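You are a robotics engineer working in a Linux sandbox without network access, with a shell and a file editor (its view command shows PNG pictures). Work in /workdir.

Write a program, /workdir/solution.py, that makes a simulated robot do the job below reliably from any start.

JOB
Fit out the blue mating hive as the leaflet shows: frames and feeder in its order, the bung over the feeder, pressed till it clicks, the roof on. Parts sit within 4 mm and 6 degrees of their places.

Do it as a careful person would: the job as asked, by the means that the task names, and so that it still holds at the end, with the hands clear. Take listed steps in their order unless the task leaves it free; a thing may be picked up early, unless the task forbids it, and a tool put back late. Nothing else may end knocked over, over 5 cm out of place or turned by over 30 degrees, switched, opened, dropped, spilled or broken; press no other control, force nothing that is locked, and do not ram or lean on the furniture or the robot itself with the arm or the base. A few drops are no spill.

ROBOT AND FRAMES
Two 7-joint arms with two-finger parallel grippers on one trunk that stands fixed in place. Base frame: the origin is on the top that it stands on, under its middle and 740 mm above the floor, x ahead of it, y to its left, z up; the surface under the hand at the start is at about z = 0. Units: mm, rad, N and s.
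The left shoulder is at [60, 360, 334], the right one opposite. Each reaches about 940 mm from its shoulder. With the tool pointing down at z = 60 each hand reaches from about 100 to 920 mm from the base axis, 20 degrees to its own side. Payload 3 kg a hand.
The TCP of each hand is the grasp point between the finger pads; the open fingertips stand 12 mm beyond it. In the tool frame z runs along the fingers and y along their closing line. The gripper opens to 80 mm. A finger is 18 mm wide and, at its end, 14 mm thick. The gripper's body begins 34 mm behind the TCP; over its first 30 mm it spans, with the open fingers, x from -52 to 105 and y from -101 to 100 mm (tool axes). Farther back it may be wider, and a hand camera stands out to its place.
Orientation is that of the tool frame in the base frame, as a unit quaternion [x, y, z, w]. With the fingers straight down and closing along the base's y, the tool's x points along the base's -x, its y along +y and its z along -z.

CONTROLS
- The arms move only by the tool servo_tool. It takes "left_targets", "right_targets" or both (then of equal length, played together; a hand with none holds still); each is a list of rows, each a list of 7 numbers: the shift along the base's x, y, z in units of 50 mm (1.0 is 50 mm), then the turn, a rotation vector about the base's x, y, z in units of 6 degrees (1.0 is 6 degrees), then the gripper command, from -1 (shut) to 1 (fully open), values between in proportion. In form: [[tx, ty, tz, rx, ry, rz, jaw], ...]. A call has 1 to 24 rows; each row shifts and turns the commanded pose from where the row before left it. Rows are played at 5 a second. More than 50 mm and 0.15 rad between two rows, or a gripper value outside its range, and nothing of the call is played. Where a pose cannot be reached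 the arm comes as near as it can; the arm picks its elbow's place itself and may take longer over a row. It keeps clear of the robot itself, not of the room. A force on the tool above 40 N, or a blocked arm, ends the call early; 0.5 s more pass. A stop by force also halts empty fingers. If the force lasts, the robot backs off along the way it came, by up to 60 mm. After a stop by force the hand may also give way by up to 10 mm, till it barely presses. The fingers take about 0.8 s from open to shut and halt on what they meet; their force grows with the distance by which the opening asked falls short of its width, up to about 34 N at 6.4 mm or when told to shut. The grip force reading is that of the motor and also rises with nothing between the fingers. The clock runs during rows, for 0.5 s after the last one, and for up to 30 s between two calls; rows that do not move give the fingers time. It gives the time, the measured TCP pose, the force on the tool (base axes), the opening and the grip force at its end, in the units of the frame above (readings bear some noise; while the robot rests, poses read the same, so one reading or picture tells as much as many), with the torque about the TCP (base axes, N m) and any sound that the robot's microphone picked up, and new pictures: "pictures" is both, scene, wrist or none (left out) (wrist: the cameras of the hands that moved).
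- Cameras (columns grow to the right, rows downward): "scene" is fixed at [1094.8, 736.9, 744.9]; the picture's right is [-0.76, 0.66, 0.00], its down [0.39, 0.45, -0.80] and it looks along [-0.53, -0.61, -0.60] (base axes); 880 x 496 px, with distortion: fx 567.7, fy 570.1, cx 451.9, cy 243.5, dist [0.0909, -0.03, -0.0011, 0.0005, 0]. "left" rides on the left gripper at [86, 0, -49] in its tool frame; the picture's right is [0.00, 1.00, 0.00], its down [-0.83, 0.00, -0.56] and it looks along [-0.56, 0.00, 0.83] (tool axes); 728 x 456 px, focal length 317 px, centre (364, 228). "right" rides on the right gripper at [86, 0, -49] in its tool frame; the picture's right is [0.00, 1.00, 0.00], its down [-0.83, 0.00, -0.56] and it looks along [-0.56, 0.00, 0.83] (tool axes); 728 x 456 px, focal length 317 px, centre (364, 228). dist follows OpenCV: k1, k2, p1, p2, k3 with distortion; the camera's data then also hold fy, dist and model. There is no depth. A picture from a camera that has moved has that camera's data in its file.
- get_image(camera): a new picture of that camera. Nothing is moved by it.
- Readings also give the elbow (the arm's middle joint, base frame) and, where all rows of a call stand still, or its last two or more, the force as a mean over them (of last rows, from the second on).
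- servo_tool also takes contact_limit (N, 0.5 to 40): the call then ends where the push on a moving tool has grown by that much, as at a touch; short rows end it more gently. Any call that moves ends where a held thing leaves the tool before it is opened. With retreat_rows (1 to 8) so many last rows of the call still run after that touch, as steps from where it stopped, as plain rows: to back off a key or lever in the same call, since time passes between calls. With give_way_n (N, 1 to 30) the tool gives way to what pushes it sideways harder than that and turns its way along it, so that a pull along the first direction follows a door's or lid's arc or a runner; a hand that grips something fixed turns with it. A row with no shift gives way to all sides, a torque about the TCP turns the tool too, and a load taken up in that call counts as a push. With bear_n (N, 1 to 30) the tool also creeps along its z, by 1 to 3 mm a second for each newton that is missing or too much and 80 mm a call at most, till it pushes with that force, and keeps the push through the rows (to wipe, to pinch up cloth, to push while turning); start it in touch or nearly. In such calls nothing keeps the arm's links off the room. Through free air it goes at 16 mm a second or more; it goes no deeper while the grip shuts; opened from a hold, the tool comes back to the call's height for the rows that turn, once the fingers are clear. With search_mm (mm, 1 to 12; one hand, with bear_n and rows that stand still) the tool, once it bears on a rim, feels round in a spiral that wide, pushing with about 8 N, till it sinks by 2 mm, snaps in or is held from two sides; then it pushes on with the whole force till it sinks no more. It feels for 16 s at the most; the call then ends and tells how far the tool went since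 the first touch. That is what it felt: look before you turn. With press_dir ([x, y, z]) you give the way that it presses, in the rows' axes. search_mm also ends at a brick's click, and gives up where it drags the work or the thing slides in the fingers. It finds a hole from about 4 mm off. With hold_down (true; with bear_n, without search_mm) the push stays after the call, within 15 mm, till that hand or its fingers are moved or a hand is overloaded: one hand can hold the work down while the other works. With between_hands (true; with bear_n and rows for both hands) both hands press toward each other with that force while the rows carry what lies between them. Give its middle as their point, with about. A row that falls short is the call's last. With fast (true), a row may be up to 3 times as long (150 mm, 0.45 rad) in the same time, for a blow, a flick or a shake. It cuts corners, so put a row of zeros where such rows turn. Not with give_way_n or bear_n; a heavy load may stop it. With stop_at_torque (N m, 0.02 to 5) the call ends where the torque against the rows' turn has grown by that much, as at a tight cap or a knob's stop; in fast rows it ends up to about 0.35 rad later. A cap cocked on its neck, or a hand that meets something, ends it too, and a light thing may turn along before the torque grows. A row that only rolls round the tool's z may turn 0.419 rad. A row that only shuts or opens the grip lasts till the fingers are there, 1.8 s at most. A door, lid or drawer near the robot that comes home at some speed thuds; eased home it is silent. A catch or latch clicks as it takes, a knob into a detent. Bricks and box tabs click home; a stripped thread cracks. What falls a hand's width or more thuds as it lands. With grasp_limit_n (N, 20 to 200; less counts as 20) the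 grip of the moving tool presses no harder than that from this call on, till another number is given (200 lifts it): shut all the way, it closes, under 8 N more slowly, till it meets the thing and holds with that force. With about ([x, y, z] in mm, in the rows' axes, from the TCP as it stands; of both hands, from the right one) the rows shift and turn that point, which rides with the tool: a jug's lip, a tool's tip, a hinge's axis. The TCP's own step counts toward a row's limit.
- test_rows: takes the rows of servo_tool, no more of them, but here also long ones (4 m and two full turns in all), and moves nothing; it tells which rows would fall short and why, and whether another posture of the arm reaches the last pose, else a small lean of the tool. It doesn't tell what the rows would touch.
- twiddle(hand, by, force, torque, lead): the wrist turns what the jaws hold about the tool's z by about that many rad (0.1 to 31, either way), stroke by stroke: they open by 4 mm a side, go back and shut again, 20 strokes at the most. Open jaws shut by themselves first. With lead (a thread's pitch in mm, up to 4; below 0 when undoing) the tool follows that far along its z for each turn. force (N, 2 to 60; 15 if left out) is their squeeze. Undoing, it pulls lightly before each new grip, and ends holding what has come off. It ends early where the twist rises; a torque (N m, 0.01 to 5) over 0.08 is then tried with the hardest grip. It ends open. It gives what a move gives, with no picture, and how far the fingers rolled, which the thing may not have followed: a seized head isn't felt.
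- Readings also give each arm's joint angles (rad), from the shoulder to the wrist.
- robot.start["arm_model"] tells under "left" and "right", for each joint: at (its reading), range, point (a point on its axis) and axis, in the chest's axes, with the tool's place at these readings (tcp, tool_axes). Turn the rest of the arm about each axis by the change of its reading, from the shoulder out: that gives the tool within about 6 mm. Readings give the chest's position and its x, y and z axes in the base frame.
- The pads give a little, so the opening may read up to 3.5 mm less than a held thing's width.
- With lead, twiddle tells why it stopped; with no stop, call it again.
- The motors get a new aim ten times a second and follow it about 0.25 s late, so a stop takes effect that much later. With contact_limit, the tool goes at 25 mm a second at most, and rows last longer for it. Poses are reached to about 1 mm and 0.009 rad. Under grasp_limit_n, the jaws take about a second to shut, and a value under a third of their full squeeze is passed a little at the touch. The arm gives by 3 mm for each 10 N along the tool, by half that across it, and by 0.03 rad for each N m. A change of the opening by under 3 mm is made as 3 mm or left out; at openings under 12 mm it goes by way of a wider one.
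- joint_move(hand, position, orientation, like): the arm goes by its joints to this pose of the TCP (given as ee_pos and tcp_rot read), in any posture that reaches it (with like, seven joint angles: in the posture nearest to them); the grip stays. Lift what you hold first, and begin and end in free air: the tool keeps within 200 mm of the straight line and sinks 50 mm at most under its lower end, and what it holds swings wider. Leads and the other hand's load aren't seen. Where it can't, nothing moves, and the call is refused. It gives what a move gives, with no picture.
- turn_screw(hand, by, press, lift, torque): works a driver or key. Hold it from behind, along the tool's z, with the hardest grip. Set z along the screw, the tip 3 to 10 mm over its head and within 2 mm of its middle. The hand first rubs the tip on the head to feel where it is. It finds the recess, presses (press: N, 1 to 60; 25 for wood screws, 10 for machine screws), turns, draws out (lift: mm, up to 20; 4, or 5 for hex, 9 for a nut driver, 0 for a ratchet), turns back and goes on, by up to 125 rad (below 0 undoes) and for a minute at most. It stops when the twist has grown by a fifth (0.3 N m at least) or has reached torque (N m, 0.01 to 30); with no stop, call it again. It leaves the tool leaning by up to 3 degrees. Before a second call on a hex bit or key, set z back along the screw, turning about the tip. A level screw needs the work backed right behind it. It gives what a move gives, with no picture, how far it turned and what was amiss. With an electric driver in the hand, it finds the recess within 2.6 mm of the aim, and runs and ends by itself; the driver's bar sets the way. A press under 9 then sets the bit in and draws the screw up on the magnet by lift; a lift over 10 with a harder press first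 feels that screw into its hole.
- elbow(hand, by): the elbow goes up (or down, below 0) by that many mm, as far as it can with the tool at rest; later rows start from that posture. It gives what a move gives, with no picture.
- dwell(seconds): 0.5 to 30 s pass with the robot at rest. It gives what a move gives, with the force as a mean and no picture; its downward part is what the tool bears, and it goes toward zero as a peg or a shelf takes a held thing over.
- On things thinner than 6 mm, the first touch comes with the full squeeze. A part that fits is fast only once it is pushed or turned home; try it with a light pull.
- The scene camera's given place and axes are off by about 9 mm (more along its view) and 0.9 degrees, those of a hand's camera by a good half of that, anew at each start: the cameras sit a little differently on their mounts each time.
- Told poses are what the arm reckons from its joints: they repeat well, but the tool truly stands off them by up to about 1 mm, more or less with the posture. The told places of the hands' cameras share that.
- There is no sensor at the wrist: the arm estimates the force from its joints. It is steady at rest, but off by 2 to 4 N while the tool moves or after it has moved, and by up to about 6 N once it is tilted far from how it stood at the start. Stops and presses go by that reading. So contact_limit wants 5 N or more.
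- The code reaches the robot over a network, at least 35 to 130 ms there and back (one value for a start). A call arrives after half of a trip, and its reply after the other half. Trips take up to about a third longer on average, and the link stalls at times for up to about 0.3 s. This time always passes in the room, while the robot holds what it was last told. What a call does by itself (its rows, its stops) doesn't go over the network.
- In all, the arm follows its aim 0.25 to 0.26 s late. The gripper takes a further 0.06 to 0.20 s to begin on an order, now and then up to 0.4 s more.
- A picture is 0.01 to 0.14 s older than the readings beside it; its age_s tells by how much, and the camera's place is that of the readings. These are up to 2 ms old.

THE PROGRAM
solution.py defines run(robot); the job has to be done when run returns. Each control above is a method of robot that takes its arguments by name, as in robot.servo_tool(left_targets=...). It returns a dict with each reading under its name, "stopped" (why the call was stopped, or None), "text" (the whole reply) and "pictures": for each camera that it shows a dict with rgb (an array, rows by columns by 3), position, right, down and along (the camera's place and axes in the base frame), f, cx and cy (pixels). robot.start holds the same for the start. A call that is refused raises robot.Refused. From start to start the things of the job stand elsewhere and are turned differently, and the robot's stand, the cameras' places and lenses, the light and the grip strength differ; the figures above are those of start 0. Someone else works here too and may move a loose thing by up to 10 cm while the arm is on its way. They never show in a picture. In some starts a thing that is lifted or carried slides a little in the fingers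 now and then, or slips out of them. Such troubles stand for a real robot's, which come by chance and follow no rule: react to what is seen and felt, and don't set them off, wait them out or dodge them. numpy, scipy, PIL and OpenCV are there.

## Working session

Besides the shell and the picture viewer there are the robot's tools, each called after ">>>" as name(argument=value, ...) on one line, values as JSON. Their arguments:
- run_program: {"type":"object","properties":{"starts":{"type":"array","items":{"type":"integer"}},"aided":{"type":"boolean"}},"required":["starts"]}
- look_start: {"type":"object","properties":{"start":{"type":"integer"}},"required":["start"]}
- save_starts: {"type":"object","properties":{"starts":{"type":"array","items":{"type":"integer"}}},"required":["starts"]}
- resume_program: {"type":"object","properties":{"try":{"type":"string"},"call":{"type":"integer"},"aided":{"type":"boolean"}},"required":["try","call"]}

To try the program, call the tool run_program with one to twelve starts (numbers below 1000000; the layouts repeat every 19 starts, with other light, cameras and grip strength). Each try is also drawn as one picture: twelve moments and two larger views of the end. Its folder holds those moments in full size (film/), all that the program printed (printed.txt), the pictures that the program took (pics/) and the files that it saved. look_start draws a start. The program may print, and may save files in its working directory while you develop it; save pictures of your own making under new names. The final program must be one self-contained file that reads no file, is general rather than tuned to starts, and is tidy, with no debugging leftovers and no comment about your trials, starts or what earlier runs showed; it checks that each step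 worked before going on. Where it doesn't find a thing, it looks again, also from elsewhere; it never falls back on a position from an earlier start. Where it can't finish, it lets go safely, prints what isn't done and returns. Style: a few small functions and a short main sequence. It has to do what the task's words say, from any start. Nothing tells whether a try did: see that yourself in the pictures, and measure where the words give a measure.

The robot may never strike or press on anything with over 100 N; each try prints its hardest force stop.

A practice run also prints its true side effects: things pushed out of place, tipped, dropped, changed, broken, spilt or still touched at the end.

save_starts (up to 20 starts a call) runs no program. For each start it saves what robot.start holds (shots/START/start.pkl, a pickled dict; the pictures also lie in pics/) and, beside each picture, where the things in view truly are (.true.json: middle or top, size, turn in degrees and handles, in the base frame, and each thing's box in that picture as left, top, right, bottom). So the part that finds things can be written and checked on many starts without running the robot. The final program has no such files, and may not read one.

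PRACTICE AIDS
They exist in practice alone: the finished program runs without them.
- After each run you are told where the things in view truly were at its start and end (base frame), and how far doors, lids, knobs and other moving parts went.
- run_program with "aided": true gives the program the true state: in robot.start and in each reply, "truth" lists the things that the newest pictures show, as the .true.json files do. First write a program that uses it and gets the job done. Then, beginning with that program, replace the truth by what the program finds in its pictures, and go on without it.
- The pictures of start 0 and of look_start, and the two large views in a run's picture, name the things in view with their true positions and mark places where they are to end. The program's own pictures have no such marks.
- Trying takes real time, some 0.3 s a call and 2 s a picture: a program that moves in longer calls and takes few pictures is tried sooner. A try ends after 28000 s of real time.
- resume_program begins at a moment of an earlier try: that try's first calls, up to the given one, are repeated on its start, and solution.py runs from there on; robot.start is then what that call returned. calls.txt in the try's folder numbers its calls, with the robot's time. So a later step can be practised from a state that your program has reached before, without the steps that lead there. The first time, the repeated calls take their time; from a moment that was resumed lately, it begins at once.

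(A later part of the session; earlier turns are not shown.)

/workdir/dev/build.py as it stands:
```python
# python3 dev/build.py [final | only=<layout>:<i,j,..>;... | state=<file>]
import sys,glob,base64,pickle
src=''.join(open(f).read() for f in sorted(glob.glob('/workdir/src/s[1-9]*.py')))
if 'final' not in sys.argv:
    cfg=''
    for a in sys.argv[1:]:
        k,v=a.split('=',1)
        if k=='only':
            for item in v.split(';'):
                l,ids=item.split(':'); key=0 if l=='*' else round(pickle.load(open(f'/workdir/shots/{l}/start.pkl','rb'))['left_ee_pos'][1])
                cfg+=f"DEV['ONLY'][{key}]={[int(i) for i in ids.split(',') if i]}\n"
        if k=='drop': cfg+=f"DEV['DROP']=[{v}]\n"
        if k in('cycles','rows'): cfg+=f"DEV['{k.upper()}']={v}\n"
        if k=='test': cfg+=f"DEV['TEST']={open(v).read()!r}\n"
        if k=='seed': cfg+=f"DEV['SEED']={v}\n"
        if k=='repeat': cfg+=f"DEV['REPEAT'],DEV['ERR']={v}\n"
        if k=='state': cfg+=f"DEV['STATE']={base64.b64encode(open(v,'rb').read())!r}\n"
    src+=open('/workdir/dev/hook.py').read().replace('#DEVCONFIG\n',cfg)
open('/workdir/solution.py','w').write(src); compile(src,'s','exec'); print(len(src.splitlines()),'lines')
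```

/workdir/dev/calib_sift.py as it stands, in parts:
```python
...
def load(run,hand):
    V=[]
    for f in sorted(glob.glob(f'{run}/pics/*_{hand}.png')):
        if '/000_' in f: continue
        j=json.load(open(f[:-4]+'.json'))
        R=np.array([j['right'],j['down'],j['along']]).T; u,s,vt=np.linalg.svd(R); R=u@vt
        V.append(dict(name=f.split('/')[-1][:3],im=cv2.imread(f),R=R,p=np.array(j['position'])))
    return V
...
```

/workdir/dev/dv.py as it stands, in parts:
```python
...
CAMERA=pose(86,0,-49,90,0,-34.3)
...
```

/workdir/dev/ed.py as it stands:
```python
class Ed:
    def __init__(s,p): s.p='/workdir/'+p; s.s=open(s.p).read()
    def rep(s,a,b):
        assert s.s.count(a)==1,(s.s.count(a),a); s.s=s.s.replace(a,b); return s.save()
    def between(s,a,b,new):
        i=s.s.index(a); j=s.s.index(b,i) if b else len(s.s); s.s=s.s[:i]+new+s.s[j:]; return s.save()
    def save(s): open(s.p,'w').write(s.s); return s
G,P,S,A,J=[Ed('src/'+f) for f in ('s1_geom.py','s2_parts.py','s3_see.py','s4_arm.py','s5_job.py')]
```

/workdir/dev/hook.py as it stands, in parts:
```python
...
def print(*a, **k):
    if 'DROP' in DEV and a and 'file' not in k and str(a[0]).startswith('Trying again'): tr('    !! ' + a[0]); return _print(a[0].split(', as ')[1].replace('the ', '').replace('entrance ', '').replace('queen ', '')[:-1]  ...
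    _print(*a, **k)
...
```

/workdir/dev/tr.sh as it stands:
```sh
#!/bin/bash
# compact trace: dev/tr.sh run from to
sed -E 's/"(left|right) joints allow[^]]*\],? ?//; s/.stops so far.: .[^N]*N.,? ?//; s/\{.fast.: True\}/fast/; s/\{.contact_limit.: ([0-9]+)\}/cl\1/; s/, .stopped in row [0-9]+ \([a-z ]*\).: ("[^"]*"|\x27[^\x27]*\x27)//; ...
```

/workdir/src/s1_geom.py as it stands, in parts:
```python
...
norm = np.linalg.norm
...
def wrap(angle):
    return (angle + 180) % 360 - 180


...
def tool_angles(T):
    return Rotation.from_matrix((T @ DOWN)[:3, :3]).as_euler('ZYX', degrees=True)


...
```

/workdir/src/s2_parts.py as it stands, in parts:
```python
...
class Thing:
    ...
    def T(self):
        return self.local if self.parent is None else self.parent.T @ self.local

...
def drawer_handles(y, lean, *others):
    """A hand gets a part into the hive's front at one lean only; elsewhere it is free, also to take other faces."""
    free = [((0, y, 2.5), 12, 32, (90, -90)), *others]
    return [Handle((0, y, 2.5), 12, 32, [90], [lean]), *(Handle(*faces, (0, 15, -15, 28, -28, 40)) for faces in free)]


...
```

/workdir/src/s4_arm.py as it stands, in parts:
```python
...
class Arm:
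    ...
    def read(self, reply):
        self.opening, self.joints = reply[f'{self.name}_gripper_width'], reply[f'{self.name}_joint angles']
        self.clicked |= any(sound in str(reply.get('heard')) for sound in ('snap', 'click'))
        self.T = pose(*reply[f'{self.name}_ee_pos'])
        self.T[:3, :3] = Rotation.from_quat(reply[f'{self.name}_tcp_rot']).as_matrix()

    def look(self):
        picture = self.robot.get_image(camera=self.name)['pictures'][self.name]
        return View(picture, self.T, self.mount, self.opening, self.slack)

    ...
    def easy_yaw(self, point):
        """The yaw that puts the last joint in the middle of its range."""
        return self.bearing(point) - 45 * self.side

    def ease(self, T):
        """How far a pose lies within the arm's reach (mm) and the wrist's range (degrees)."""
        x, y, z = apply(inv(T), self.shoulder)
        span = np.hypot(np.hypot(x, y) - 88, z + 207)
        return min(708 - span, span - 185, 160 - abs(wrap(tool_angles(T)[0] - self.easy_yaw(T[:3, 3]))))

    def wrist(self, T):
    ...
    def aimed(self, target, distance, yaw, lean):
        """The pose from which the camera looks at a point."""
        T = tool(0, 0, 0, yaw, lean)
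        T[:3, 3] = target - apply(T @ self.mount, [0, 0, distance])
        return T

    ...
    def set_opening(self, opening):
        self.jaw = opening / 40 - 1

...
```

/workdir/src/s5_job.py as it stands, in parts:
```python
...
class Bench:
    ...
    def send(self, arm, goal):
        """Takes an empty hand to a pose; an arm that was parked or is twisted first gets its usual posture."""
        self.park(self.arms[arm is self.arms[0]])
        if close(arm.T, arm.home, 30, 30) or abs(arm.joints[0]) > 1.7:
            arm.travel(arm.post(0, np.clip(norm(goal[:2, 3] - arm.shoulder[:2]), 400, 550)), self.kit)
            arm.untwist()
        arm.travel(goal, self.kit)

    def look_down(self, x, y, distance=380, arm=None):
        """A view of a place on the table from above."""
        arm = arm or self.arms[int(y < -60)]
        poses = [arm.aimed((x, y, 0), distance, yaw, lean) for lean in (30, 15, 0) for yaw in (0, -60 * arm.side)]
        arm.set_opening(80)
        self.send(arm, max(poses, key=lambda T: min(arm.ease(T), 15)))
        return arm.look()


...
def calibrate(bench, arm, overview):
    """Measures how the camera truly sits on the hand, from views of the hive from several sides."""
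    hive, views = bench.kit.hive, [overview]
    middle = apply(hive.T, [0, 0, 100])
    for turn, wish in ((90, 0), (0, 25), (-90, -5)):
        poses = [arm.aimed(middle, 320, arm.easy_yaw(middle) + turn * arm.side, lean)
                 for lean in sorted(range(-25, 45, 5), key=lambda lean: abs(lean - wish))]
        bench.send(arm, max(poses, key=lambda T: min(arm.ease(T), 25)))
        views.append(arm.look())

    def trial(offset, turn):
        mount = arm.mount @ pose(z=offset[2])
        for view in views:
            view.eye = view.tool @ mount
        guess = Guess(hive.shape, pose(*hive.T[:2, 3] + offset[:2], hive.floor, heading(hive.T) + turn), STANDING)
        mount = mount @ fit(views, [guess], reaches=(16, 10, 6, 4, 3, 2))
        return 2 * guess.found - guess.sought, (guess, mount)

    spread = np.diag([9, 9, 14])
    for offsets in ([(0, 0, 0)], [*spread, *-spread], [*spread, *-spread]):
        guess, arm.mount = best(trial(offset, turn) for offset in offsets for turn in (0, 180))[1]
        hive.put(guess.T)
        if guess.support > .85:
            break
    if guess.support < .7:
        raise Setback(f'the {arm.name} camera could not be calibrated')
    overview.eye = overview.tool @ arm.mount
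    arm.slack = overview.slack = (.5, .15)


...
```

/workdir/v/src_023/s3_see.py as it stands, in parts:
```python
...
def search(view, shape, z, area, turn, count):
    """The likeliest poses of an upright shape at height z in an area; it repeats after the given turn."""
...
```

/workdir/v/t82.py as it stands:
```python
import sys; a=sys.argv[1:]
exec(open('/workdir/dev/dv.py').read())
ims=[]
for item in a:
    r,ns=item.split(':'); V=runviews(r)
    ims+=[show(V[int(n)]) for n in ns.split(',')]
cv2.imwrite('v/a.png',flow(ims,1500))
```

>>> run_program(starts=[5,15,18])

```text
start 5: the program ran to its end; ended at 36 s after 11 calls; force stops 0; side effects: none; picture: runs/026_start5/film.png
truly, at the start (base frame, mm): hive body middle [307.0, 277.0, 79.0], turned 179.0 degrees; floor slide middle [580.0, 168.0, 21.0], turned -10.0 degrees; entrance block middle [647.0, 302.0, 20.0], turned -157.0 degrees; yellow wax frame middle [401.0, 504.0, 69.0], turned 90.0 degrees; brown comb frame middle [400.0, 424.0, 69.0], turned 90.0 degrees; brown comb frame middle [401.0, 584.0, 69.0], turned 90.0 degrees; yellow wax frame middle [402.0, 624.0, 69.0], turned 90.0 degrees; yellow wax frame middle [401.0, 464.0, 69.0], turned 90.0 degrees; frame feeder middle [401.0, 544.0, 69.0], turned 90.0 degrees; crown board middle [603.0, 520.0, 24.0], turned 96.0 degrees; queen cage middle [568.0, -49.0, 50.0], turned 93.0 degrees; hive roof middle [526.0, -203.0, 49.0], turned -177.0 degrees; cork bung middle [478.0, -54.0, 32.0], turned 93.0 degrees; right hive board middle [491.0, 523.0, 54.0], turned 90.0 degrees; front hive board middle [588.0, 213.0, 5.0], turned 80.0 degrees; left hive board middle [523.0, -159.0, 33.0], turned 93.0 degrees
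truly, at the end (base frame, mm): hive body middle [307.0, 277.0, 79.0], turned 179.0 degrees; floor slide middle [580.0, 168.0, 21.0], turned -10.0 degrees; entrance block middle [647.0, 302.0, 20.0], turned -157.0 degrees; yellow wax frame middle [401.0, 504.0, 69.0], turned 90.0 degrees; brown comb frame middle [400.0, 424.0, 69.0], turned 90.0 degrees; brown comb frame middle [401.0, 584.0, 69.0], turned 90.0 degrees; yellow wax frame middle [402.0, 624.0, 69.0], turned 90.0 degrees; yellow wax frame middle [401.0, 464.0, 69.0], turned 90.0 degrees; frame feeder middle [401.0, 544.0, 69.0], turned 90.0 degrees; crown board middle [603.0, 520.0, 24.0], turned 96.0 degrees; queen cage middle [568.0, -49.0, 50.0], turned 93.0 degrees; hive roof middle [526.0, -203.0, 49.0], turned -177.0 degrees; cork bung middle [478.0, -54.0, 32.0], turned 93.0 degrees; right hive board middle [491.0, 523.0, 54.0], turned 90.0 degrees
Stopped, as the right arm was held up. Not fitted: floor slide, entrance block, yellow frame, brown frame, brown frame, yellow frame, yellow frame, feeder, crown board, queen cage, bung, roof

start 15: the program ran to its end; ended at 199 s after 61 calls; force stops 0; side effects: hv door on the floor; picture: runs/026_start15/film.png
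truly, at the start (base frame, mm): hive body middle [320.0, 279.0, 79.0], turned -18.0 degrees; floor slide middle [588.0, 171.0, 21.0], turned -1.0 degrees; entrance block middle [675.0, 328.0, 19.0], turned 7.0 degrees; yellow wax frame middle [387.0, 541.0, 69.0], turned 94.0 degrees; brown comb frame middle [393.0, 461.0, 69.0], turned 94.0 degrees; brown comb frame middle [382.0, 621.0, 69.0], turned 94.0 degrees; yellow wax frame middle [379.0, 661.0, 69.0], turned 94.0 degrees; yellow wax frame middle [390.0, 501.0, 69.0], turned 94.0 degrees; frame feeder middle [384.0, 581.0, 69.0], turned 94.0 degrees; crown board middle [544.0, 636.0, 24.0], turned 94.0 degrees; queen cage middle [651.0, -33.0, 46.0], turned 175.0 degrees; hive roof middle [525.0, -257.0, 49.0], turned -61.0 degrees; cork bung middle [499.0, -45.0, 32.0], turned 87.0 degrees; right hive board middle [476.0, 568.0, 54.0], turned 94.0 degrees; left hive board middle [533.0, -155.0, 33.0], turned 87.0 degrees; front hive board middle [588.0, 217.0, 5.0], turned 89.0 degrees
truly, at the end (base frame, mm): hive body middle [320.0, 279.0, 79.0], turned -18.0 degrees; floor slide middle [587.0, 171.0, 21.0], turned -1.0 degrees; entrance block middle [1228.0, 187.0, -730.0], turned 53.0 degrees; yellow wax frame middle [387.0, 541.0, 69.0], turned 94.0 degrees; brown comb frame middle [393.0, 461.0, 69.0], turned 94.0 degrees; brown comb frame middle [382.0, 621.0, 69.0], turned 94.0 degrees; yellow wax frame middle [379.0, 661.0, 69.0], turned 94.0 degrees; yellow wax frame middle [390.0, 501.0, 69.0], turned 94.0 degrees; frame feeder middle [384.0, 581.0, 69.0], turned 94.0 degrees; crown board middle [544.0, 636.0, 24.0], turned 94.0 degrees; queen cage middle [651.0, -33.0, 46.0], turned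 175.0 degrees; hive roof middle [525.0, -257.0, 49.0], turned -61.0 degrees; cork bung middle [499.0, -45.0, 32.0], turned 87.0 degrees; right hive board middle [476.0, 568.0, 54.0], turned 94.0 degrees
block 40 FAILED the fingers missed the entrance block
Stopped, as the entrance block is not to be seen. Not fitted: floor slide, entrance block, yellow frame, brown frame, brown frame, yellow frame, yellow frame, feeder, crown board, queen cage, bung, roof

start 18: the program ran to its end; ended at 475 s after 147 calls; force stops 0; side effects: none; picture: runs/026_start18/film.png
truly, at the start (base frame, mm): hive body middle [331.0, 277.0, 79.0], turned 169.0 degrees; floor slide middle [616.0, 138.0, 21.0], turned -83.0 degrees; entrance block middle [556.0, 279.0, 20.0], turned -107.0 degrees; yellow wax frame middle [413.0, 535.0, 69.0], turned 101.0 degrees; brown comb frame middle [429.0, 456.0, 69.0], turned 101.0 degrees; brown comb frame middle [397.0, 613.0, 69.0], turned 101.0 degrees; yellow wax frame middle [389.0, 652.0, 69.0], turned 101.0 degrees; yellow wax frame middle [421.0, 496.0, 69.0], turned 101.0 degrees; frame feeder middle [405.0, 574.0, 69.0], turned 101.0 degrees; crown board middle [585.0, 590.0, 24.0], turned 101.0 degrees; queen cage middle [549.0, -37.0, 50.0], turned 92.0 degrees; hive roof middle [564.0, -202.0, 49.0], turned 176.0 degrees; cork bung middle [459.0, -40.0, 32.0], turned 92.0 degrees; right hive board middle [497.0, 572.0, 54.0], turned 101.0 degrees; front hive board middle [593.0, 178.0, 5.0], turned 91.0 degrees; left hive board middle [504.0, -147.0, 33.0], turned 92.0 degrees
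truly, at the end (base frame, mm): hive body middle [399.0, 221.0, 79.0], turned 90.0 degrees; floor slide middle [426.0, 220.0, 31.0], turned 90.0 degrees; entrance block middle [473.0, 292.0, 54.0], turned 90.0 degrees; yellow wax frame middle [413.0, 535.0, 69.0], turned 101.0 degrees; brown comb frame middle [429.0, 456.0, 69.0], turned 101.0 degrees; brown comb frame middle [397.0, 613.0, 69.0], turned 101.0 degrees; yellow wax frame middle [389.0, 652.0, 69.0], turned 101.0 degrees; yellow wax frame middle [421.0, 496.0, 69.0], turned 101.0 degrees; frame feeder middle [405.0, 574.0, 69.0], turned 101.0 degrees; crown board middle [585.0, 590.0, 24.0], turned 101.0 degrees; queen cage middle [549.0, -37.0, 50.0], turned 92.0 degrees; hive roof middle [564.0, -202.0, 49.0], turned 176.0 degrees; cork bung middle [459.0, -40.0, 32.0], turned 92.0 degrees; right hive board middle [497.0, 572.0, 54.0], turned 101.0 degrees
block 40 [ 1.4 -0.3 -1.2  0.0] tilt 1
slide near 40 FAILED the floor slide slipped out
0@308 Trying again, as the entrance block slipped out.
Trying again, as the entrance block slipped out.
1@467
```

```bash
cd /workdir && W=330 dev/tr.sh 026_start5 0 20; echo; W=250 dev/tr.sh 026_start15 27 45
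```

```text
#1 t3 survey>travel r11 fast [520.1 -229.6 452.9 -0.1 29.9 0] F [-0.4 -1.5 -3.5] w 80.2 
#2 survey PIC right
#3 t6 survey>travel l9 fast [519.9 339.1 453.2 0.3 30 0.1] F [1.4 0.3 0.6] w 80.2 
#4 survey PIC left
 put find hive body [304.1 272.4 -11.3 178.8 0.3 -0.4] mark 0.88
#5 t21 survey>calibrate>send>park>travel l11 fast [580.1 360.4 450.2 -45.2 -0.3 0] F [0.8 0.5 1] w 80.2 
#6 t24 survey>calibrate>send>park>travel l10 fast [475.1 600.1 450.3 -15.1 0.1 0.1] F [0.8 -0.4 0.6] w 80.2 
#7 t27 survey>calibrate>send>travel r15 fast [218.6 233.9 303.7 23.9 0.2 -0.3] F [0 -1.7 0.1] w 80.2 
#8 survey>calibrate PIC right
#9 t29 survey>calibrate>send>travel r13 fast [231.7 237.7 306.2 36.9 2.9 -0.1] F [0.1 0.2 -0.9] w 80.2 
#10 t33 park>travel r17 fast [579.3 -360.3 450.5 44.7 0.1 0] F [-1.5 -1.5 -0.7] w 80.2 
#11 t36 park>travel r10 fast [475.7 -599.9 449.6 15.3 -0.2 0.1] F [-0.1 0.3 -0.5] w 80.2 

#27 t109 shift>take>send>travel l6 fast [675.8 312.1 89.1 -92.8 39.9 -0.2] F [0.8 1.2 0.8] w 32 
#28 shift>take>confirm PIC left
 put confirm entrance block [671.2 332.7 11.7 7.2 12.5 1] mark 0.74
#29 t112 shift>take><genexpr>>reach_down>move l2 [675.4 312.4 63.9 -93.7 40 -0.2] F [-0.3 0.2 0] w 32 
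#30 t114 shift>take><genexpr>>reach_down>feel l8 cl9 [674.9 311.7 28.9 -93.4 39.5 0.3] F [0.7 1.8 0.1] w 32 
#31 t115 shift>take>fingers l1 [675.3 311.3 29.1 -93.4 39.5 0.3] F [0.8 0.9 -0.4] w 0 {'heard': 'thud'}
#32 t116 shift>take>let_go>release>fingers l1 [675.3 311.3 29.1 -93.4 39.5 0.3] F [0.9 0.9 -0.4] w 32 
#33 t118 shift>take>let_go>move l4 [674.7 304.6 96.7 -93.4 39.5 0.3] F [0.2 2.7 1.2] w 32 
#34 t121 track_down>look_down>send>travel l13 fast [690.4 337.3 279.3 0.1 30.3 0] F [1 1.3 0.7] w 80 
#35 track_down>look_down PIC left
#36 t127 track_down>look_down>send>travel l10 fast [553 153.7 370 0.1 30.2 0.3] F [-0.7 0.5 -0.7] w 80 
#37 track_down>look_down PIC left
#38 t135 track_down>look_down>send>travel l12 fast [553.2 524.2 370.1 -0.2 30 -0.2] F [-0.2 -0.3 0.3] w 80 
#39 track_down>look_down PIC left
#40 t142 track_down>look_down>send>park>travel l11 fast [579.8 359.3 449.8 -44.9 -0.2 0.1] F [-2.8 1.4 0.1] w 80 
#41 t144 track_down>look_down>send>park>travel l10 fast [476.3 599.9 449.9 -15.2 0 -0.2] F [-0.5 0.2 0.3] w 80 
#42 t147 track_down>look_down>send>travel r10 fast [563.1 -359.1 450.1 44.8 0.1 0] F [-0.7 -0.9 -0.2] w 80 
#43 t149 track_down>look_down>send>untwist r0 {'hand': 'right', 'position': [563.1, -359.1, 450.1], 'like': [0, 0, 0, 2.2, 0, 1, 0], 'orientation': [-0.38085016493434953, 0.9246362272028172, 0.0, -0.0009996067321111537]} [563.5 -359 449.7 44.8 0.3 0]
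#44 t152 track_down>look_down>send>travel r11 fast [550.3 -247.9 387.4 0 30 0.1] F [-0.4 -1.1 -1.2] w 80 
#45 track_down>look_down PIC right
```

```bash
cd /workdir && cat > v/t86.py <<'EOF'
import pickle,sys,numpy as np
np.set_printoptions(suppress=True,linewidth=200,precision=2)
f=open(f'runs/{sys.argv[1]}/log.pkl','rb'); L=[]
while 1:
    try: L.append(pickle.load(f))
    except EOFError: break
for n in map(int,sys.argv[2:]):
    name,args,r=L[n]; print('#',n,name)
    for k,v in args.items():
        if k.endswith('targets'): print(np.array(v)*[50,50,50,6,6,6,1])
    print(r['text'][:1500])
EOF
python3 v/t86.py 026_start5 7 9 | cut -c1-400; python3 v/t82.py 026_start15:28
```

```text
# 7 servo_tool
[[  0.     0.     0.    -0.    -0.     0.     1.  ]
 [  0.     0.     0.     0.     0.    -0.     1.  ]
 [-30.17  46.41 -14.86   0.06  -2.99   2.4    1.  ]
 [-30.17  46.41 -14.86   0.18  -2.99   2.4    1.  ]
 [-30.17  46.41 -14.86   0.31  -2.97   2.4    1.  ]
 [-30.17  46.41 -14.86   0.43  -2.96   2.4    1.  ]
 [-30.17  46.41 -14.86   0.56  -2.94   2.4    1.  ]
 [-30.17  46.41 -14.86   0.68  -2.91   2.4    1.  ]
 [-30.17  46.41 -14.86   0.8   -2.88   2.4    1.  ]
 [-30.17  46.41 -14.86   0.92  -2.85   2.4    1.  ]
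 [-30.17  46.41 -14.86   1.04  -2.8    2.4    1.  ]
 [-30.17  46.41 -14.86   1.16  -2.76   2.4    1.  ]
 [  0.     0.     0.     0.     0.     0.     1.  ]
 [  0.     0.     0.    -0.     0.     0.     1.  ]
 [  0.     0.     0.     0.     0.     0.     1.  ]]
time_s: 27.4
left_ee_pos: [475.3, 599.8, 450.2]
left_tcp_rot: [0.131, 0.991, 0.001, -0.001]
left_force: [0.6, -0.2, 0.9]
left_mean force: [0.66, -0.13, 0.9]
left_ft_torque: [-0.01, 0.01, 0.01]
left_gripper_width: 80.2
left_grip_force: 0.1
left_joint angles: [-0.407, -0.26, -0.103, 2.049, -0.03, 1.353, -0.763]
left_elbow: [55.0, 366.9, 661.2]
right_ee_pos: [218.6, 233.9, 303.7]
right_tcp_rot: [-0.207, 0.978, -0.003, -0.001]
right_force: [0.0, -1.7, 0.1]
right_mean force: [-0.24, -0.45, -0.08]
right_ft_torque: [0.27, -0.17, 0.01]
right_gripper_width: 80.2
right_grip_force: 0.1
right_joint angles: [0.848, 0.257, 0.503, 1.843, -0.14, 1.084, 0.984]
right_elbow: [129.9, -220.9, 621.0]
right joints allow a turn about the tool's z of: [0.0, 0.0]
chest position: [-0.1, -0.1, 333.9]
chest axes: [[1.0, 0.0, 0.0], [0.0, 1.0, 0.0], [0.0, 0.0, 1.0]]
# 9 servo_tool
[[ 0.    0.    0.    0.   -0.   -0.    1.  ]
 [ 0.    0.    0.   -0.    0.    0.    1.  ]
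 [11.27  3.16  2.43 -1.19  2.18 11.25  1.  ]
 [11.27  3.16  2.43 -1.59  1.9  11.25  1.  ]
 [11.27  3.16  2.43 -1.93  1.56 11.25  1.  ]
 [11.27  3.16  2.43 -2.2   1.15 11.24  1.  ]
 [11.27  3.16  2.43 -2.38  0.7  11.24  1.  ]
 [11.27  3.16  2.43 -2.47  0.22 11.24  1.  ]
 [11.27  3.16  2.43 -2.47 -0.27 11.24  1.  ]
 [11.27  3.16  2.43 -2.37 -0.74 11.24  1.  ]
 [ 0.    0.    0.    0.    0.    0.    1.  ]
 [ 0.    0.    0.    0.    0.    0.    1.  ]
 [ 0.    0.    0.    0.    0.    0.    1.  ]]
time_s: 29.1
left_ee_pos: [475.3, 599.9, 450.3]
left_tcp_rot: [0.131, 0.991, 0.001, -0.001]
left_force: [0.7, 0.1, 0.9]
left_ft_torque: [-0.03, 0.01, 0.0]
left_gripper_width: 80.2
left_grip_force: 0.0
left_joint angles: [-0.407, -0.26, -0.103, 2.049, -0.03, 1.351, -0.763]
left_elbow: [55.0, 366.9, 661.2]
right_ee_pos: [231.7, 237.7, 306.2]
right_tcp_rot: [-0.316, 0.948, -0.009, -0.024]
right_force: [0.1, 0.2, -0.9]
right_ft_torque: [0.05, -0.12, 0.01]
right_gripper_width: 80.2
right_grip_force: 0.0
right_joint angles: [0.815, 0.302, 0.522, 1.773, -0.131, 1.148, 0.733]
right_elbow: [140.8, -214.1, 614.0]
right hand out of reach, approached as far as the arm can: row 4 (row 4: the arm would meet the other arm; short by 10.0 mm and 0.175 rad)
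right joints allow a turn about the tool's z of: [0.349, 0.0]
chest position: [-0.1, -0.1, 333.9]
chest axes: [[1.0, 0.0, 0.0], [0.0, 1.0, 0.0], [0.0, 0.0, 1.0]]Traceback (most recent call last):
  File "/workdir/v/t82.py", line 5, in <module>
    r,ns=item.split(':'); V=runviews(r)
                            ~~~~~~~~^^^
  File "<string>", line 92, in runviews
IndexError: list index out of range
```

View /workdir/v/a.png

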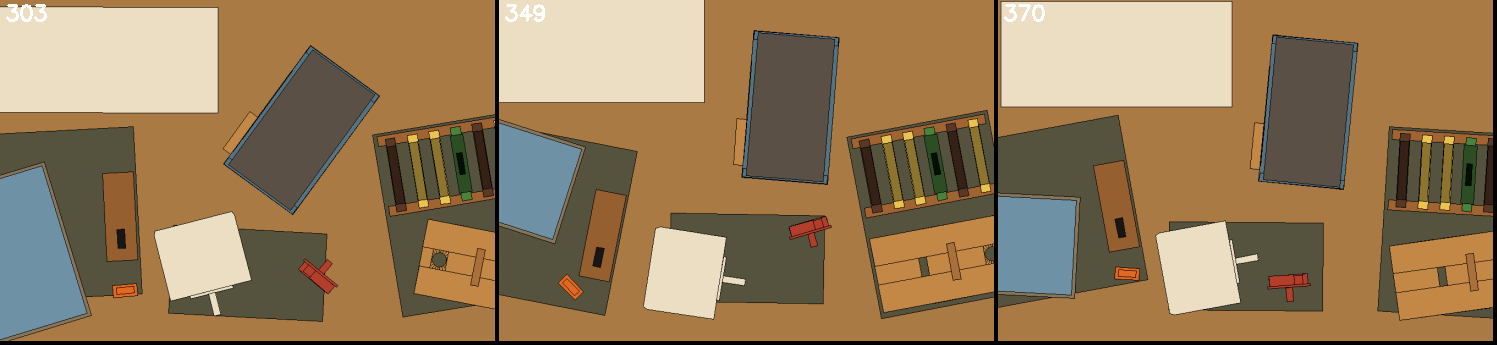

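```bash
cd /workdir && export OMP_NUM_THREADS=1; cat > v/t87.py <<'EOF'
import pickle,glob,re,numpy as np
from scipy.spatial.transform import Rotation as R
rows=[]; msgs={}
for d in sorted(glob.glob('runs/02[0-9]_*')):
    try: f=open(d+'/log.pkl','rb')
    except: continue
    n=-1
    while 1:
        try: name,args,r=pickle.load(f); n+=1
        except EOFError: break
        if name!='servo_tool': continue
        h='left' if args.get('left_targets') else 'right'; s=1 if h=='left' else -1
        p=np.array(r[h+'_ee_pos']); z=R.from_quat(r[h+'_tcp_rot']).as_matrix()[:,2]; w=p-150*z
        dist=min(np.hypot(p[0]-60,p[1]+360*s),np.hypot(w[0]-60,w[1]+360*s))
        m=re.search(r'out of reach[^\n]*',r['text'])
        if m: msgs.setdefault(re.sub(r'[\d.]+','N',m.group())[45:130],[]).append((d[5:],n,h[0],p.round().tolist(),m.group()[-40:]))
        rows.append((round(dist),d[5:],n,h[0],p.round().tolist(),bool(m)))
rows.sort()
seen=set()
for r in rows[:60]:
    if r[1] not in seen or r[5]: print(r); seen.add(r[1])
for k,v in msgs.items(): print(len(v),k); [print('    ',x) for x in v[:6]]
EOF
python3 v/t87.py; python3 - <<'EOF'
import cv2
im=cv2.imread('/workdir/runs/026_start15/pics/028_left.png'); cv2.imwrite('/workdir/v/a.png',cv2.resize(im,None,fx=1.5,fy=1.5))
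EOF
```

```text
(202, '026_start5', 7, 'r', [219.0, 234.0, 304.0], False)
(203, '021_start100', 6, 'r', [217.0, 231.0, 316.0], False)
(203, '026_start15', 7, 'r', [235.0, 257.0, 303.0], False)
(210, '020_start91', 33, 'r', [238.0, 248.0, 315.0], False)
(210, '022_start119', 6, 'r', [228.0, 232.0, 316.0], False)
(211, '021_start110', 15, 'r', [242.0, 252.0, 316.0], False)
(211, '022_start129', 15, 'r', [242.0, 254.0, 316.0], False)
(211, '026_start5', 9, 'r', [232.0, 238.0, 306.0], True)
(214, '020_start81', 11, 'r', [228.0, 227.0, 315.0], False)
(217, '020_start94', 6, 'r', [240.0, 238.0, 326.0], False)
(223, '021_start113', 6, 'r', [243.0, 232.0, 304.0], False)
(223, '026_start18', 7, 'r', [246.0, 238.0, 316.0], False)
(258, '020_start84', 6, 'r', [276.0, 218.0, 316.0], False)
(259, '022_start103', 6, 'r', [279.0, 222.0, 315.0], False)
(269, '022_start99', 6, 'r', [282.0, 209.0, 328.0], False)
(273, '021_start89', 255, 'r', [306.0, 243.0, 337.0], False)
(273, '022_start108', 11, 'r', [293.0, 217.0, 302.0], False)
(274, '020_start85', 6, 'r', [295.0, 217.0, 327.0], False)
1 n: row N (row N: the arm would meet the other arm; short by N mm and N rad)
     ('026_start5', 9, 'r', [232.0, 238.0, 306.0], 'her arm; short by 10.0 mm and 0.175 rad)')[ WARN:0@0.043] global loadsave.cpp:275 findDecoder imread_('/workdir/runs/026_start15/pics/028_left.png'): can't open/read file: check file path/integrity
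Traceback (most recent call last):
  File "<stdin>", line 2, in <module>
cv2.error: OpenCV(4.12.0) /io/opencv/modules/imgproc/src/resize.cpp:4208: error: (-215:Assertion failed) !ssize.empty() in function 'resize'
```

View /workdir/v/a.png

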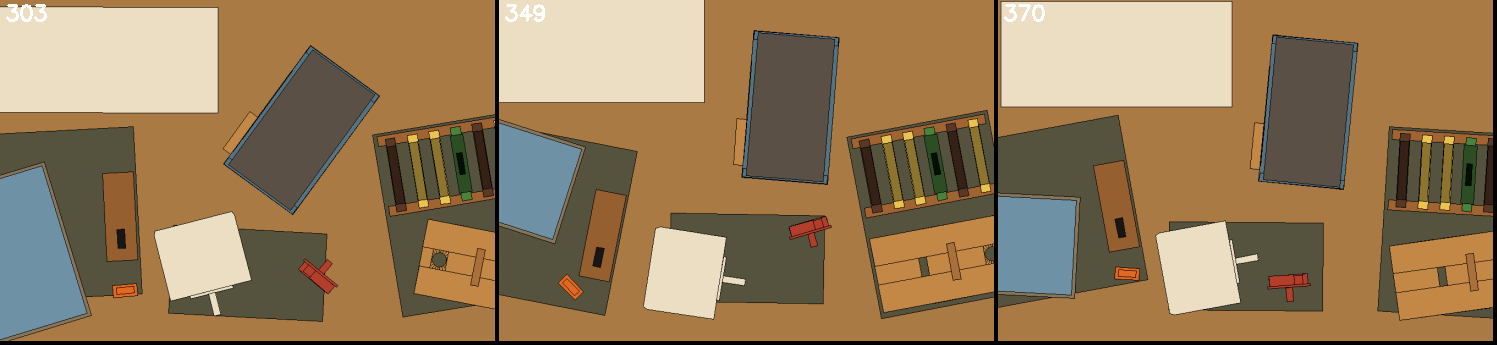

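```bash
cd /workdir && ls runs/026_start15 runs/026_start15/pics | head -40; cat v/t82.py; sed -n '/def runviews/,/^def /p' dev/dv.py
```

```text
runs/026_start15:
calls.txt
film
film.png
log.pkl
pics
printed.txt
solution.py
trace.txt

runs/026_start15/pics:
000_left.json
000_left.png
000_right.json
000_right.png
000_scene.json
000_scene.png
002_right.json
002_right.png
005_left.json
005_left.png
011_right.json
011_right.png
013_right.json
013_right.png
016_right.json
016_right.png
024_left.json
024_left.png
027_left.json
027_left.png
029_left.json
029_left.png
032_left.json
032_left.png
035_left.json
035_left.png
037_left.json
037_left.png
046_left.json
import sys; a=sys.argv[1:]
exec(open('/workdir/dev/dv.py').read())
ims=[]
for item in a:
    r,ns=item.split(':'); V=runviews(r)
    ims+=[show(V[int(n)]) for n in ns.split(',')]
cv2.imwrite('v/a.png',flow(ims,1500))
def runviews(run,mounts=None):
    """call number -> View, with .hand and .truth"""
    d=sorted(glob.glob(f'/workdir/runs/{run}*'),key=len)[0]; L=readlog(run); V={}
    if mounts is None:
        S=pickle.load(open(sorted(glob.glob(d+'/state_*.pkl'))[0],'rb')); mounts=dict(zip(('left','right'),[m for m,_ in S['arms']]))
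    pics={}
    for f in glob.glob(d+'/pics/*.png'):
        im=np.ascontiguousarray(cv2.imread(f)[...,::-1]); pics[zlib.crc32(im.tobytes())]=im
    for n,(name,args,r) in enumerate(L):
        if name!='get_image': last=r; continue
        h=args['camera']; p=dict(r['pictures'][h]); p['rgb']=pics[p['rgb']]
        T=pose(*last[h+'_ee_pos']); T[:3,:3]=Rotation.from_quat(last[h+'_tcp_rot']).as_matrix()
        v=V[n]=View(p,T,mounts[h],last[h+'_gripper_width']); v.hand=h; v.truth=r.get('truth')
    return V
def loadkit(f):
```

```bash
cd /workdir && python3 - <<'EOF'
exec(open('/workdir/dev/ed.py').read())
D=Ed('dev/dv.py')
D.rep("    if mounts is None:\n        S=","    if mounts is None and not glob.glob(d+'/state_*.pkl'): mounts=dict(left=CAMERA,right=CAMERA)\n    if mounts is None:\n        S=")
EOF
python3 v/t82.py 026_start15:28,35 && W=170 dev/tr.sh 026_start15 0 27 | grep -e put -e '#2[0-7]'
```

```text
 put find hive body [321.1 292.5 -12.3 161.9 -0.2 -0.1] mark 0.84
 put calibrate hive body [323.1 287.3 0 -18.2 0 0] mark 0.00
#20 survey>calibrate PIC left
#21 t57 survey>calibrate>send>travel l14 fast [423.2 343.8 310.8 -150.3 -4.9 0.1] F [0 0.2 0.8] w 80 
#22 survey>calibrate PIC left
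 put calibrate hive body [322.3 287.2 0 -18.4 0 0] mark 0.00
 put find stand [547.2 -47.9 1.3 -3 -0.2 -0.2] mark 0.85
 put find feeder [385.5 580.6 116.3 93.7 -0.4 0] mark 0.94
 put find floor slide [585.4 129.3 12.1 -0.9 -0.3 -0.3] mark 0.92
 put find entrance block [673 331.3 10 7.4 0.1 0] mark 0.77
 put find yellow frame [380.4 659.2 117.2 94 -1 0] mark 0.93
 put find brown frame [383.4 619.4 117.2 93.8 -0.8 0.1] mark 0.85
#23 t87 survey>find>look_again>look_down>send>travel l19 fast [415.9 574.4 260.7 -0.4 30 0.1] F [-1.1 -0.7 1] w 80 
#24 survey>find>look_again>look_down PIC left
 put find brown frame [392.1 461 116 93.9 0 0.1] mark 0.86
 put find yellow frame [388.5 540.3 117 93.9 -0.8 0.1] mark 0.75
 put find yellow frame [391 501 116.6 93.8 -0.7 0.1] mark 0.75
 put find crown board [545 634.1 10.2 93.6 0.2 -0.2] mark 0.84
 put find queen cage [650.6 -34.2 10.6 -4.1 0.2 0] mark 0.82
 put find bung [497.3 -46.6 21.4 -0.9 0 0] mark 0.81
 put find roof [524.4 -256.9 11.4 119.3 -0.2 0.1] mark 0.97
#25 t106 shift>take>send>travel l12 fast [675 310.6 87.5 -82.7 39.9 -0.2] F [-0.3 1.1 -0.5] w 32 
#26 shift>take>confirm PIC left
 put confirm entrance block [671 332.8 12 7.2 11.8 1] mark 0.85
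#27 t109 shift>take>send>travel l6 fast [675.8 312.1 89.1 -92.8 39.9 -0.2] F [0.8 1.2 0.8] w 32 
```

View /workdir/v/a.png

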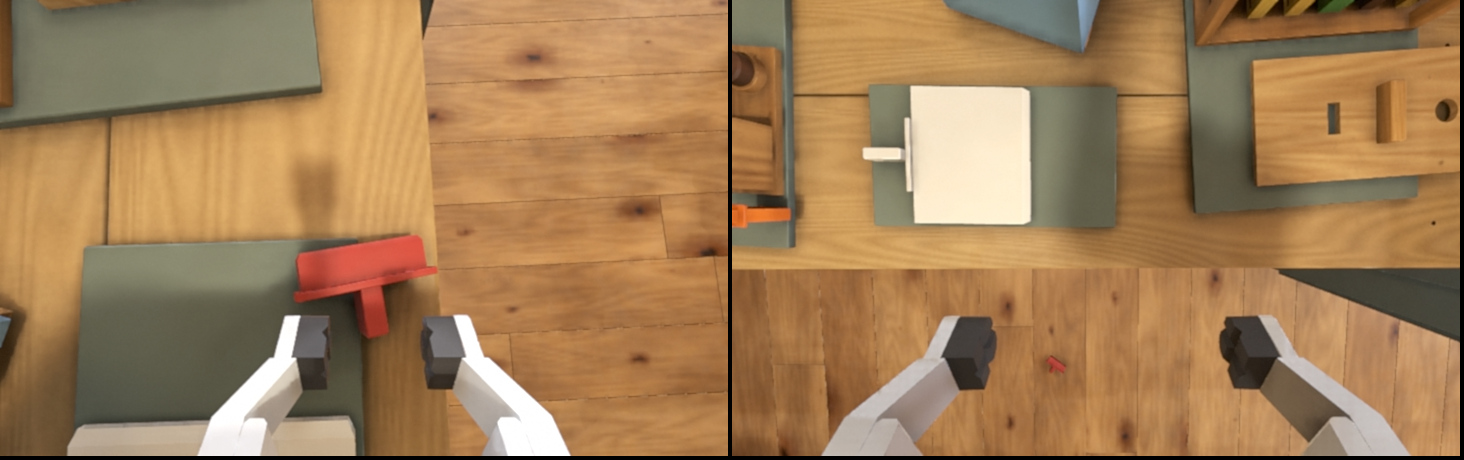

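```bash
cd /workdir && cat > /tmp/e.py <<'EOF'
exec(open('/workdir/dev/ed.py').read())
P.rep("28, -28, 40)) for","28, -28)) for")
A.rep('''        """How far a pose lies within the arm's reach (mm) and the wrist's range (degrees)."""
''','''        """How far a pose lies within the arm's reach, clear of the other shoulder, and in the wrist's range."""
''')
A.rep("""        return min(708 - span, span - 185, 160 - abs(wrap(tool_angles(T)[0] - self.easy_yaw(T[:3, 3]))))
""","""        return min(708 - span, span - 185, norm(T[:2, 3] - self.shoulder[:2] * (1, -1)) - 225,
                   160 - abs(wrap(tool_angles(T)[0] - self.easy_yaw(T[:3, 3]))))
""")
J.rep('''    def look_down(self, x, y, distance=380, arm=None):''','''    def look(self, arm, poses):
        """A view from the first of these poses that is easy to reach, or from as near to it as the hand gets."""
        arm.set_opening(80)
        with suppress(Setback):
            self.send(arm, max(poses, key=lambda T: min(arm.ease(T), 20)))
        return arm.look()

    def look_down(self, x, y, distance=380, arm=None):''')
J.rep('''        poses = [arm.aimed((x, y, 0), distance, yaw, lean) for lean in (30, 15, 0) for yaw in (0, -60 * arm.side)]
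        arm.set_opening(80)
        self.send(arm, max(poses, key=lambda T: min(arm.ease(T), 15)))
        return arm.look()
''','''        angles = product((30, 15, 0), (0, -60 * arm.side))
        return self.look(arm, [arm.aimed((x, y, 0), distance, yaw, lean) for lean, yaw in angles])
''')
J.rep('''        poses = [arm.aimed(middle, 320, arm.easy_yaw(middle) + turn * arm.side, lean)
                 for lean in sorted(range(-25, 45, 5), key=lambda lean: abs(lean - wish))]
        bench.send(arm, max(poses, key=lambda T: min(arm.ease(T), 25)))
        views.append(arm.look())
''','''        yaw, leans = arm.easy_yaw(middle) + turn * arm.side, sorted(range(-25, 45, 5), key=lambda lean: abs(lean - wish))
        views.append(bench.look(arm, [arm.aimed(middle, 320, yaw, lean) for lean in leans]))
''')
EOF
python3 /tmp/e.py; python3 dev/build.py; W=200 dev/tr.sh 026_start18 84 147 | grep -v -e '^ ' | cut -c1-150
```

```text
1540 lines
#84 t284 take l3 [668.9 127.4 51.8 135 -19.3 0] F [1.2 -0.8 -0.4] w 12.1 
#85 t287 insert>insert>travel l13 [665.5 219.9 38.4 179.6 -20.2 0.1] F [1.7 -1.2 -0.1] w 12.1 
#86 insert>insert>line_up PIC left
#87 t289 insert>insert>move l3 [641.1 220.3 39.3 179.6 -19.6 0.3] F [1 0.4 0] w 12.1 
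#88 insert>insert>line_up PIC left
#89 t290 insert>insert>enter_straight>move l2 [638.1 219.6 39.3 179.8 -19.3 -0.1] F [1.6 0.3 0.2] w 12.1 
#90 t292 insert>insert>enter_straight>feel l8 cl8 [624.1 219.4 39.2 179.8 -19.3 -0.1] F [1.2 -1.4 0.3] w 12.1 
#91 t298 insert>insert>enter_straight>feel l24 cl9 [529.9 219.4 39.3 179.8 -19.2 -0.2] F [1.1 -0.1 0] w 12.1 
#92 t299 insert>insert>enter_straight>feel l4 cl9 [514.3 219.3 39.3 179.7 -19.3 -0.2] F [1.7 -0.1 0] w 12.1 
#93 t300 push_home>release>fingers l1 [514.4 219.3 39.3 -179.7 -19.3 -0.2] F [1.8 0 0.4] w 32 
#94 t302 push_home>move l3 [546 220.1 39.2 179.7 -20 -0.1] F [1.4 -1.6 -0.4] w 32 
#95 t303 push_home>fingers l1 [546 220.1 39.2 179.6 -20 0.1] F [1.4 -1.6 -0.4] w 0 
#96 t306 push_home>feel l11 cl12 [527.3 220 39.8 179.6 -19.8 0.1] F [6.3 -0.6 0.4] w 0 
#97 t307 push_home>move l2 [535.1 220.4 39.1 179.7 -20 -0.1] F [0.3 -1 0.4] w 0 
#98 t308 push_home>move l3 [536 220.7 98.9 179.6 -19.9 0.1] F [0.9 -0.7 0.1] w 0 
#99 push_home>seated PIC left
=== 1 entrance block from call 99
#100 t333 make_ready>shift>take>send>travel l24 fast [613.3 529.6 146.5 90.1 -0.2 -0.2] F [0.3 -0.5 0.7] w 40 
#101 t334 make_ready>shift>take>send>travel l3 fast [613.3 529.1 94 89.8 -0.2 -0.1] F [1.5 -1.2 0] w 40 
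#102 make_ready>shift>take>confirm PIC left
#103 t337 make_ready>shift>take><genexpr>>reach_down>move l2 [613.2 529.5 68.1 89.8 -0.2 -0.1] F [1.8 -1.4 0.6] w 40 
#104 t339 make_ready>shift>take><genexpr>>reach_down>feel l8 cl9 [612.9 529.8 32.2 89.8 -0.2 -0.1] F [1.5 0.8 1.3] w 40 
#105 t340 make_ready>shift>take>fingers l1 [612.9 529.8 32.2 89.8 -0.2 -0.1] F [1.3 0.8 1.5] w 22.6 
#106 t341 make_ready>shift>take l3 [612.8 529.6 56.3 89.8 -0.2 -0.1] F [0.6 0.5 0.5] w 22.6 
#107 t345 make_ready>shift>set_down>travel l17 [636.9 213 80.4 -0.2 0.2 0.5] F [0.8 -1 0.6] w 0 {'stopped': 'r16 the held thing left the tool'}
#108 t348 refresh>look_down>send>travel l11 fast [411.8 225.2 329.1 0.1 29.8 -0.2] F [1.5 -1.6 -0.2] w 79.7 
#109 refresh>look_down PIC left
#110 t351 track_down>look_down>send>travel l9 fast [638.8 223.3 288.5 0.4 30.1 0.5] F [1.3 -0.5 -0.7] w 79.7 
#111 track_down>look_down PIC left
#112 t362 track_down>look_again>look_down>send>travel l8 fast [637.4 345.6 268.6 -0.4 29.9 -0.5] F [1.4 -1.3 0.1] w 79.7 
#113 track_down>look_again>look_down PIC left
#114 t389 take>send>travel l17 fast [615 253.5 86.1 -99 -28.9 0.1] F [1.5 -0.8 0.9] w 31.6 
#115 take>confirm PIC left
#116 t390 take><genexpr>>reach_down>move l2 [615.1 252.5 62.1 -98.9 -27.7 0] F [1.2 -0.8 0.7] w 31.6 
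#117 t392 take><genexpr>>reach_down>feel l8 cl9 [615.2 252.5 27.2 -98.4 -27.8 0] F [0.2 0.9 0] w 31.6 
#118 t394 take>fingers l1 [615.3 252.6 27.3 -98.4 -27.8 0] F [0.4 0.8 0.2] w 11.2 
#119 t395 take l3 [615.3 252.3 51.2 -98.4 -27.8 0] F [0 -0.2 -1.3] w 11.2 
#120 t396 insert>insert>travel l18 [612.5 254.2 98.8 -101.4 -27.7 0.2] F [0.4 0.7 -0.5] w 0 {'stopped': 'r4 the held thing left the tool'}
#121 t401 refresh>look_down>send>travel l17 fast [412.4 224.1 328.4 0.1 30 0.3] F [1.3 -1.8 -0.6] w 79.6 
#122 refresh>look_down PIC left
#123 t405 track_down>look_down>send>travel l9 fast [633.3 236.7 289.2 -0.3 30.2 -0.3] F [1.6 -0.9 -0.2] w 79.6 
#124 track_down>look_down PIC left
#125 t417 track_down>look_again>look_down>send>travel l8 fast [639.7 366.5 269.1 0.3 29.9 0.1] F [1.4 -2 -0.1] w 79.6 
#126 track_down>look_again>look_down PIC left
#127 t444 take>send>travel l17 fast [619.3 272 86.9 -107.4 -28.6 0.1] F [1.6 0.2 -0.7] w 32.1 
#128 take>confirm PIC left
#129 t446 take><genexpr>>reach_down>move l2 [618.8 272.2 61.3 -107.3 -27.9 -0.3] F [1.1 -0.4 0.4] w 32.1 
#130 t448 take><genexpr>>reach_down>feel l7 cl9 [619.9 271.6 26.6 -107.6 -28.2 0.1] F [1.2 0.1 0.4] w 32.1 
#131 t449 take>fingers l1 [619.9 271.6 26.8 -107.5 -28.1 0.2] F [1.3 0.1 0.7] w 11.2 
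#132 t450 take l3 [619.9 272.5 50.8 -107.5 -28.1 0.2] F [0.8 -0.1 -0.2] w 11.2 
#133 t454 insert>insert>travel l17 [536.4 289.9 62.4 -179.9 -28.2 0] F [0.8 -0.9 1.4] w 11.2 
#134 insert>insert>line_up PIC left
#135 t456 insert>insert>move l3 [516.3 290.7 61.7 179.8 -27.5 -0.2] F [1.4 -0.4 -0.5] w 11.2 
#136 insert>insert>line_up PIC left
#137 t457 insert>insert>enter_straight>move l2 [513.4 289.8 60.8 179.6 -28.7 0.1] F [0.6 -0.8 -0.1] w 11.2 
#138 t459 insert>insert>enter_straight>feel l7 cl8 [502.7 290.9 61.5 -180 -28.2 0.3] F [1.8 -1.2 -4] w 11.2 
#139 t460 push_home>release>fingers l1 [502.8 290.9 61.5 -179.9 -28.2 0.2] F [1.6 -0.3 0.1] w 32.3 
#140 t461 push_home>move l2 [530.3 290.7 62 179.3 -28.1 0.3] F [1.5 -1.1 -0.7] w 32.3 
#141 t462 push_home>fingers l1 [530.2 290.7 62 179.3 -28.1 0.3] F [1.4 -1.1 -0.7] w 0 
#142 t465 push_home>feel l11 cl12 [510.8 290.5 63.3 180 -27.7 0] F [7 -1.1 -1] w 0 
#143 t466 push_home>move l2 [518.3 290.2 62 180 -28 0] F [1.4 -0.7 0.3] w 0 
#144 t467 push_home>move l4 [518.2 290.5 122.1 180 -27.9 0] F [1.6 -0.3 0] w 0 
#145 push_home>seated PIC left
#146 t472 park>travel l17 fast [579.3 359.9 449.9 -44.7 0.3 0] F [0.7 1 0.4] w 0 
#147 t475 park>travel l10 fast [476.3 599.9 449.8 -15.2 -0.4 -0.1] F [1 -0.8 0.6] w 0 
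```

```bash
cd /workdir && for d in runs/02[0-6]_*; do a=$(awk '/=== 1 /{exit} /set_down>let_go>move/{n++} END{print n+0}' $d/trace.txt); b=$(awk '/=== 1 /{p=1} /=== 2 /{exit} p&&/make_ready>shift>take>fingers/{n++} END{print n+0}' $d/trace.txt); s=${d#*start}; echo "$((s%19)):$a/$b"; done | sort -n | tr '\n' ' '
```

```text
0:1/0 0:1/0 1:2/0 2:1/0 2:2/0 2:3/0 3:2/0 3:2/0 4:1/0 4:1/0 5:0/0 5:3/0 5:3/0 5:3/0 6:2/0 6:2/0 7:1/0 7:1/0 7:3/1 8:2/0 8:2/0 9:2/0 9:2/0 10:2/0 10:2/0 11:/ 11:2/0 11:2/0 11:2/0 12:2/0 12:2/0 13:2/0 13:2/0 14:2/0 14:2/0 15:/ 15:0/0 15:3/0 15:3/0 15:3/1 16:2/0 16:2/0 17:2/0 17:2/0 18:3/0 18:3/1 18:4/0 awk: fatal: cannot open file `runs/023_start11/trace.txt' for reading: No such file or directory
awk: fatal: cannot open file `runs/023_start11/trace.txt' for reading: No such file or directory
awk: fatal: cannot open file `runs/023_start15/trace.txt' for reading: No such file or directory
awk: fatal: cannot open file `runs/023_start15/trace.txt' for reading: No such file or directory
```

```bash
cd /workdir && ls runs/024_start116/ runs/024_start131; grep -n -e '===' -e 'left the tool' runs/024_start116/trace.txt | cut -c1-150 | tail -8; head -3 runs/024_start116/calls.txt; wc -l runs/024_start116/calls.txt
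```

```text
runs/024_start116/:
calls.txt
film
film.png
log.pkl
pics
printed.txt
solution.py
state_0_40.pkl
state_1_106.pkl
state_2_129.pkl
state_3_144.pkl
state_4_159.pkl
state_5_175.pkl
state_6_190.pkl
state_7_207.pkl
state_8_222.pkl
state_9_237.pkl
trace.txt

runs/024_start131:
calls.txt
film
film.png
log.pkl
pics
printed.txt
solution.py
state_0_30.pkl
state_1_81.pkl
state_2_104.pkl
state_3_119.pkl
state_4_134.pkl
state_5_149.pkl
state_6_164.pkl
state_7_291.pkl
trace.txt
222:=== 3 brown frame from call 144
259:=== 4 brown frame from call 159
297:=== 5 yellow frame from call 175
334:=== 6 yellow frame from call 190
376:=== 7 feeder from call 207
413:=== 8 crown board from call 222
454:=== 9 queen cage from call 237
465:#247 t552 take r3  [ 649.2 -329.8  103.9   -3.9    0.1   -0.1] F [-1.4 -1.5 -0.3] w 0.0 {'stopped': 'stopped in row 3 (right hand): the held thing
1 2.6 s servo_tool
2 2.7 s get_image
3 5.0 s servo_tool
315 runs/024_start116/calls.txt
```

```bash
cd /workdir && python3 dev/build.py state=runs/024_start116/state_9_237.pkl 'only=*:9,10,11'
```

```text
1542 lines
```

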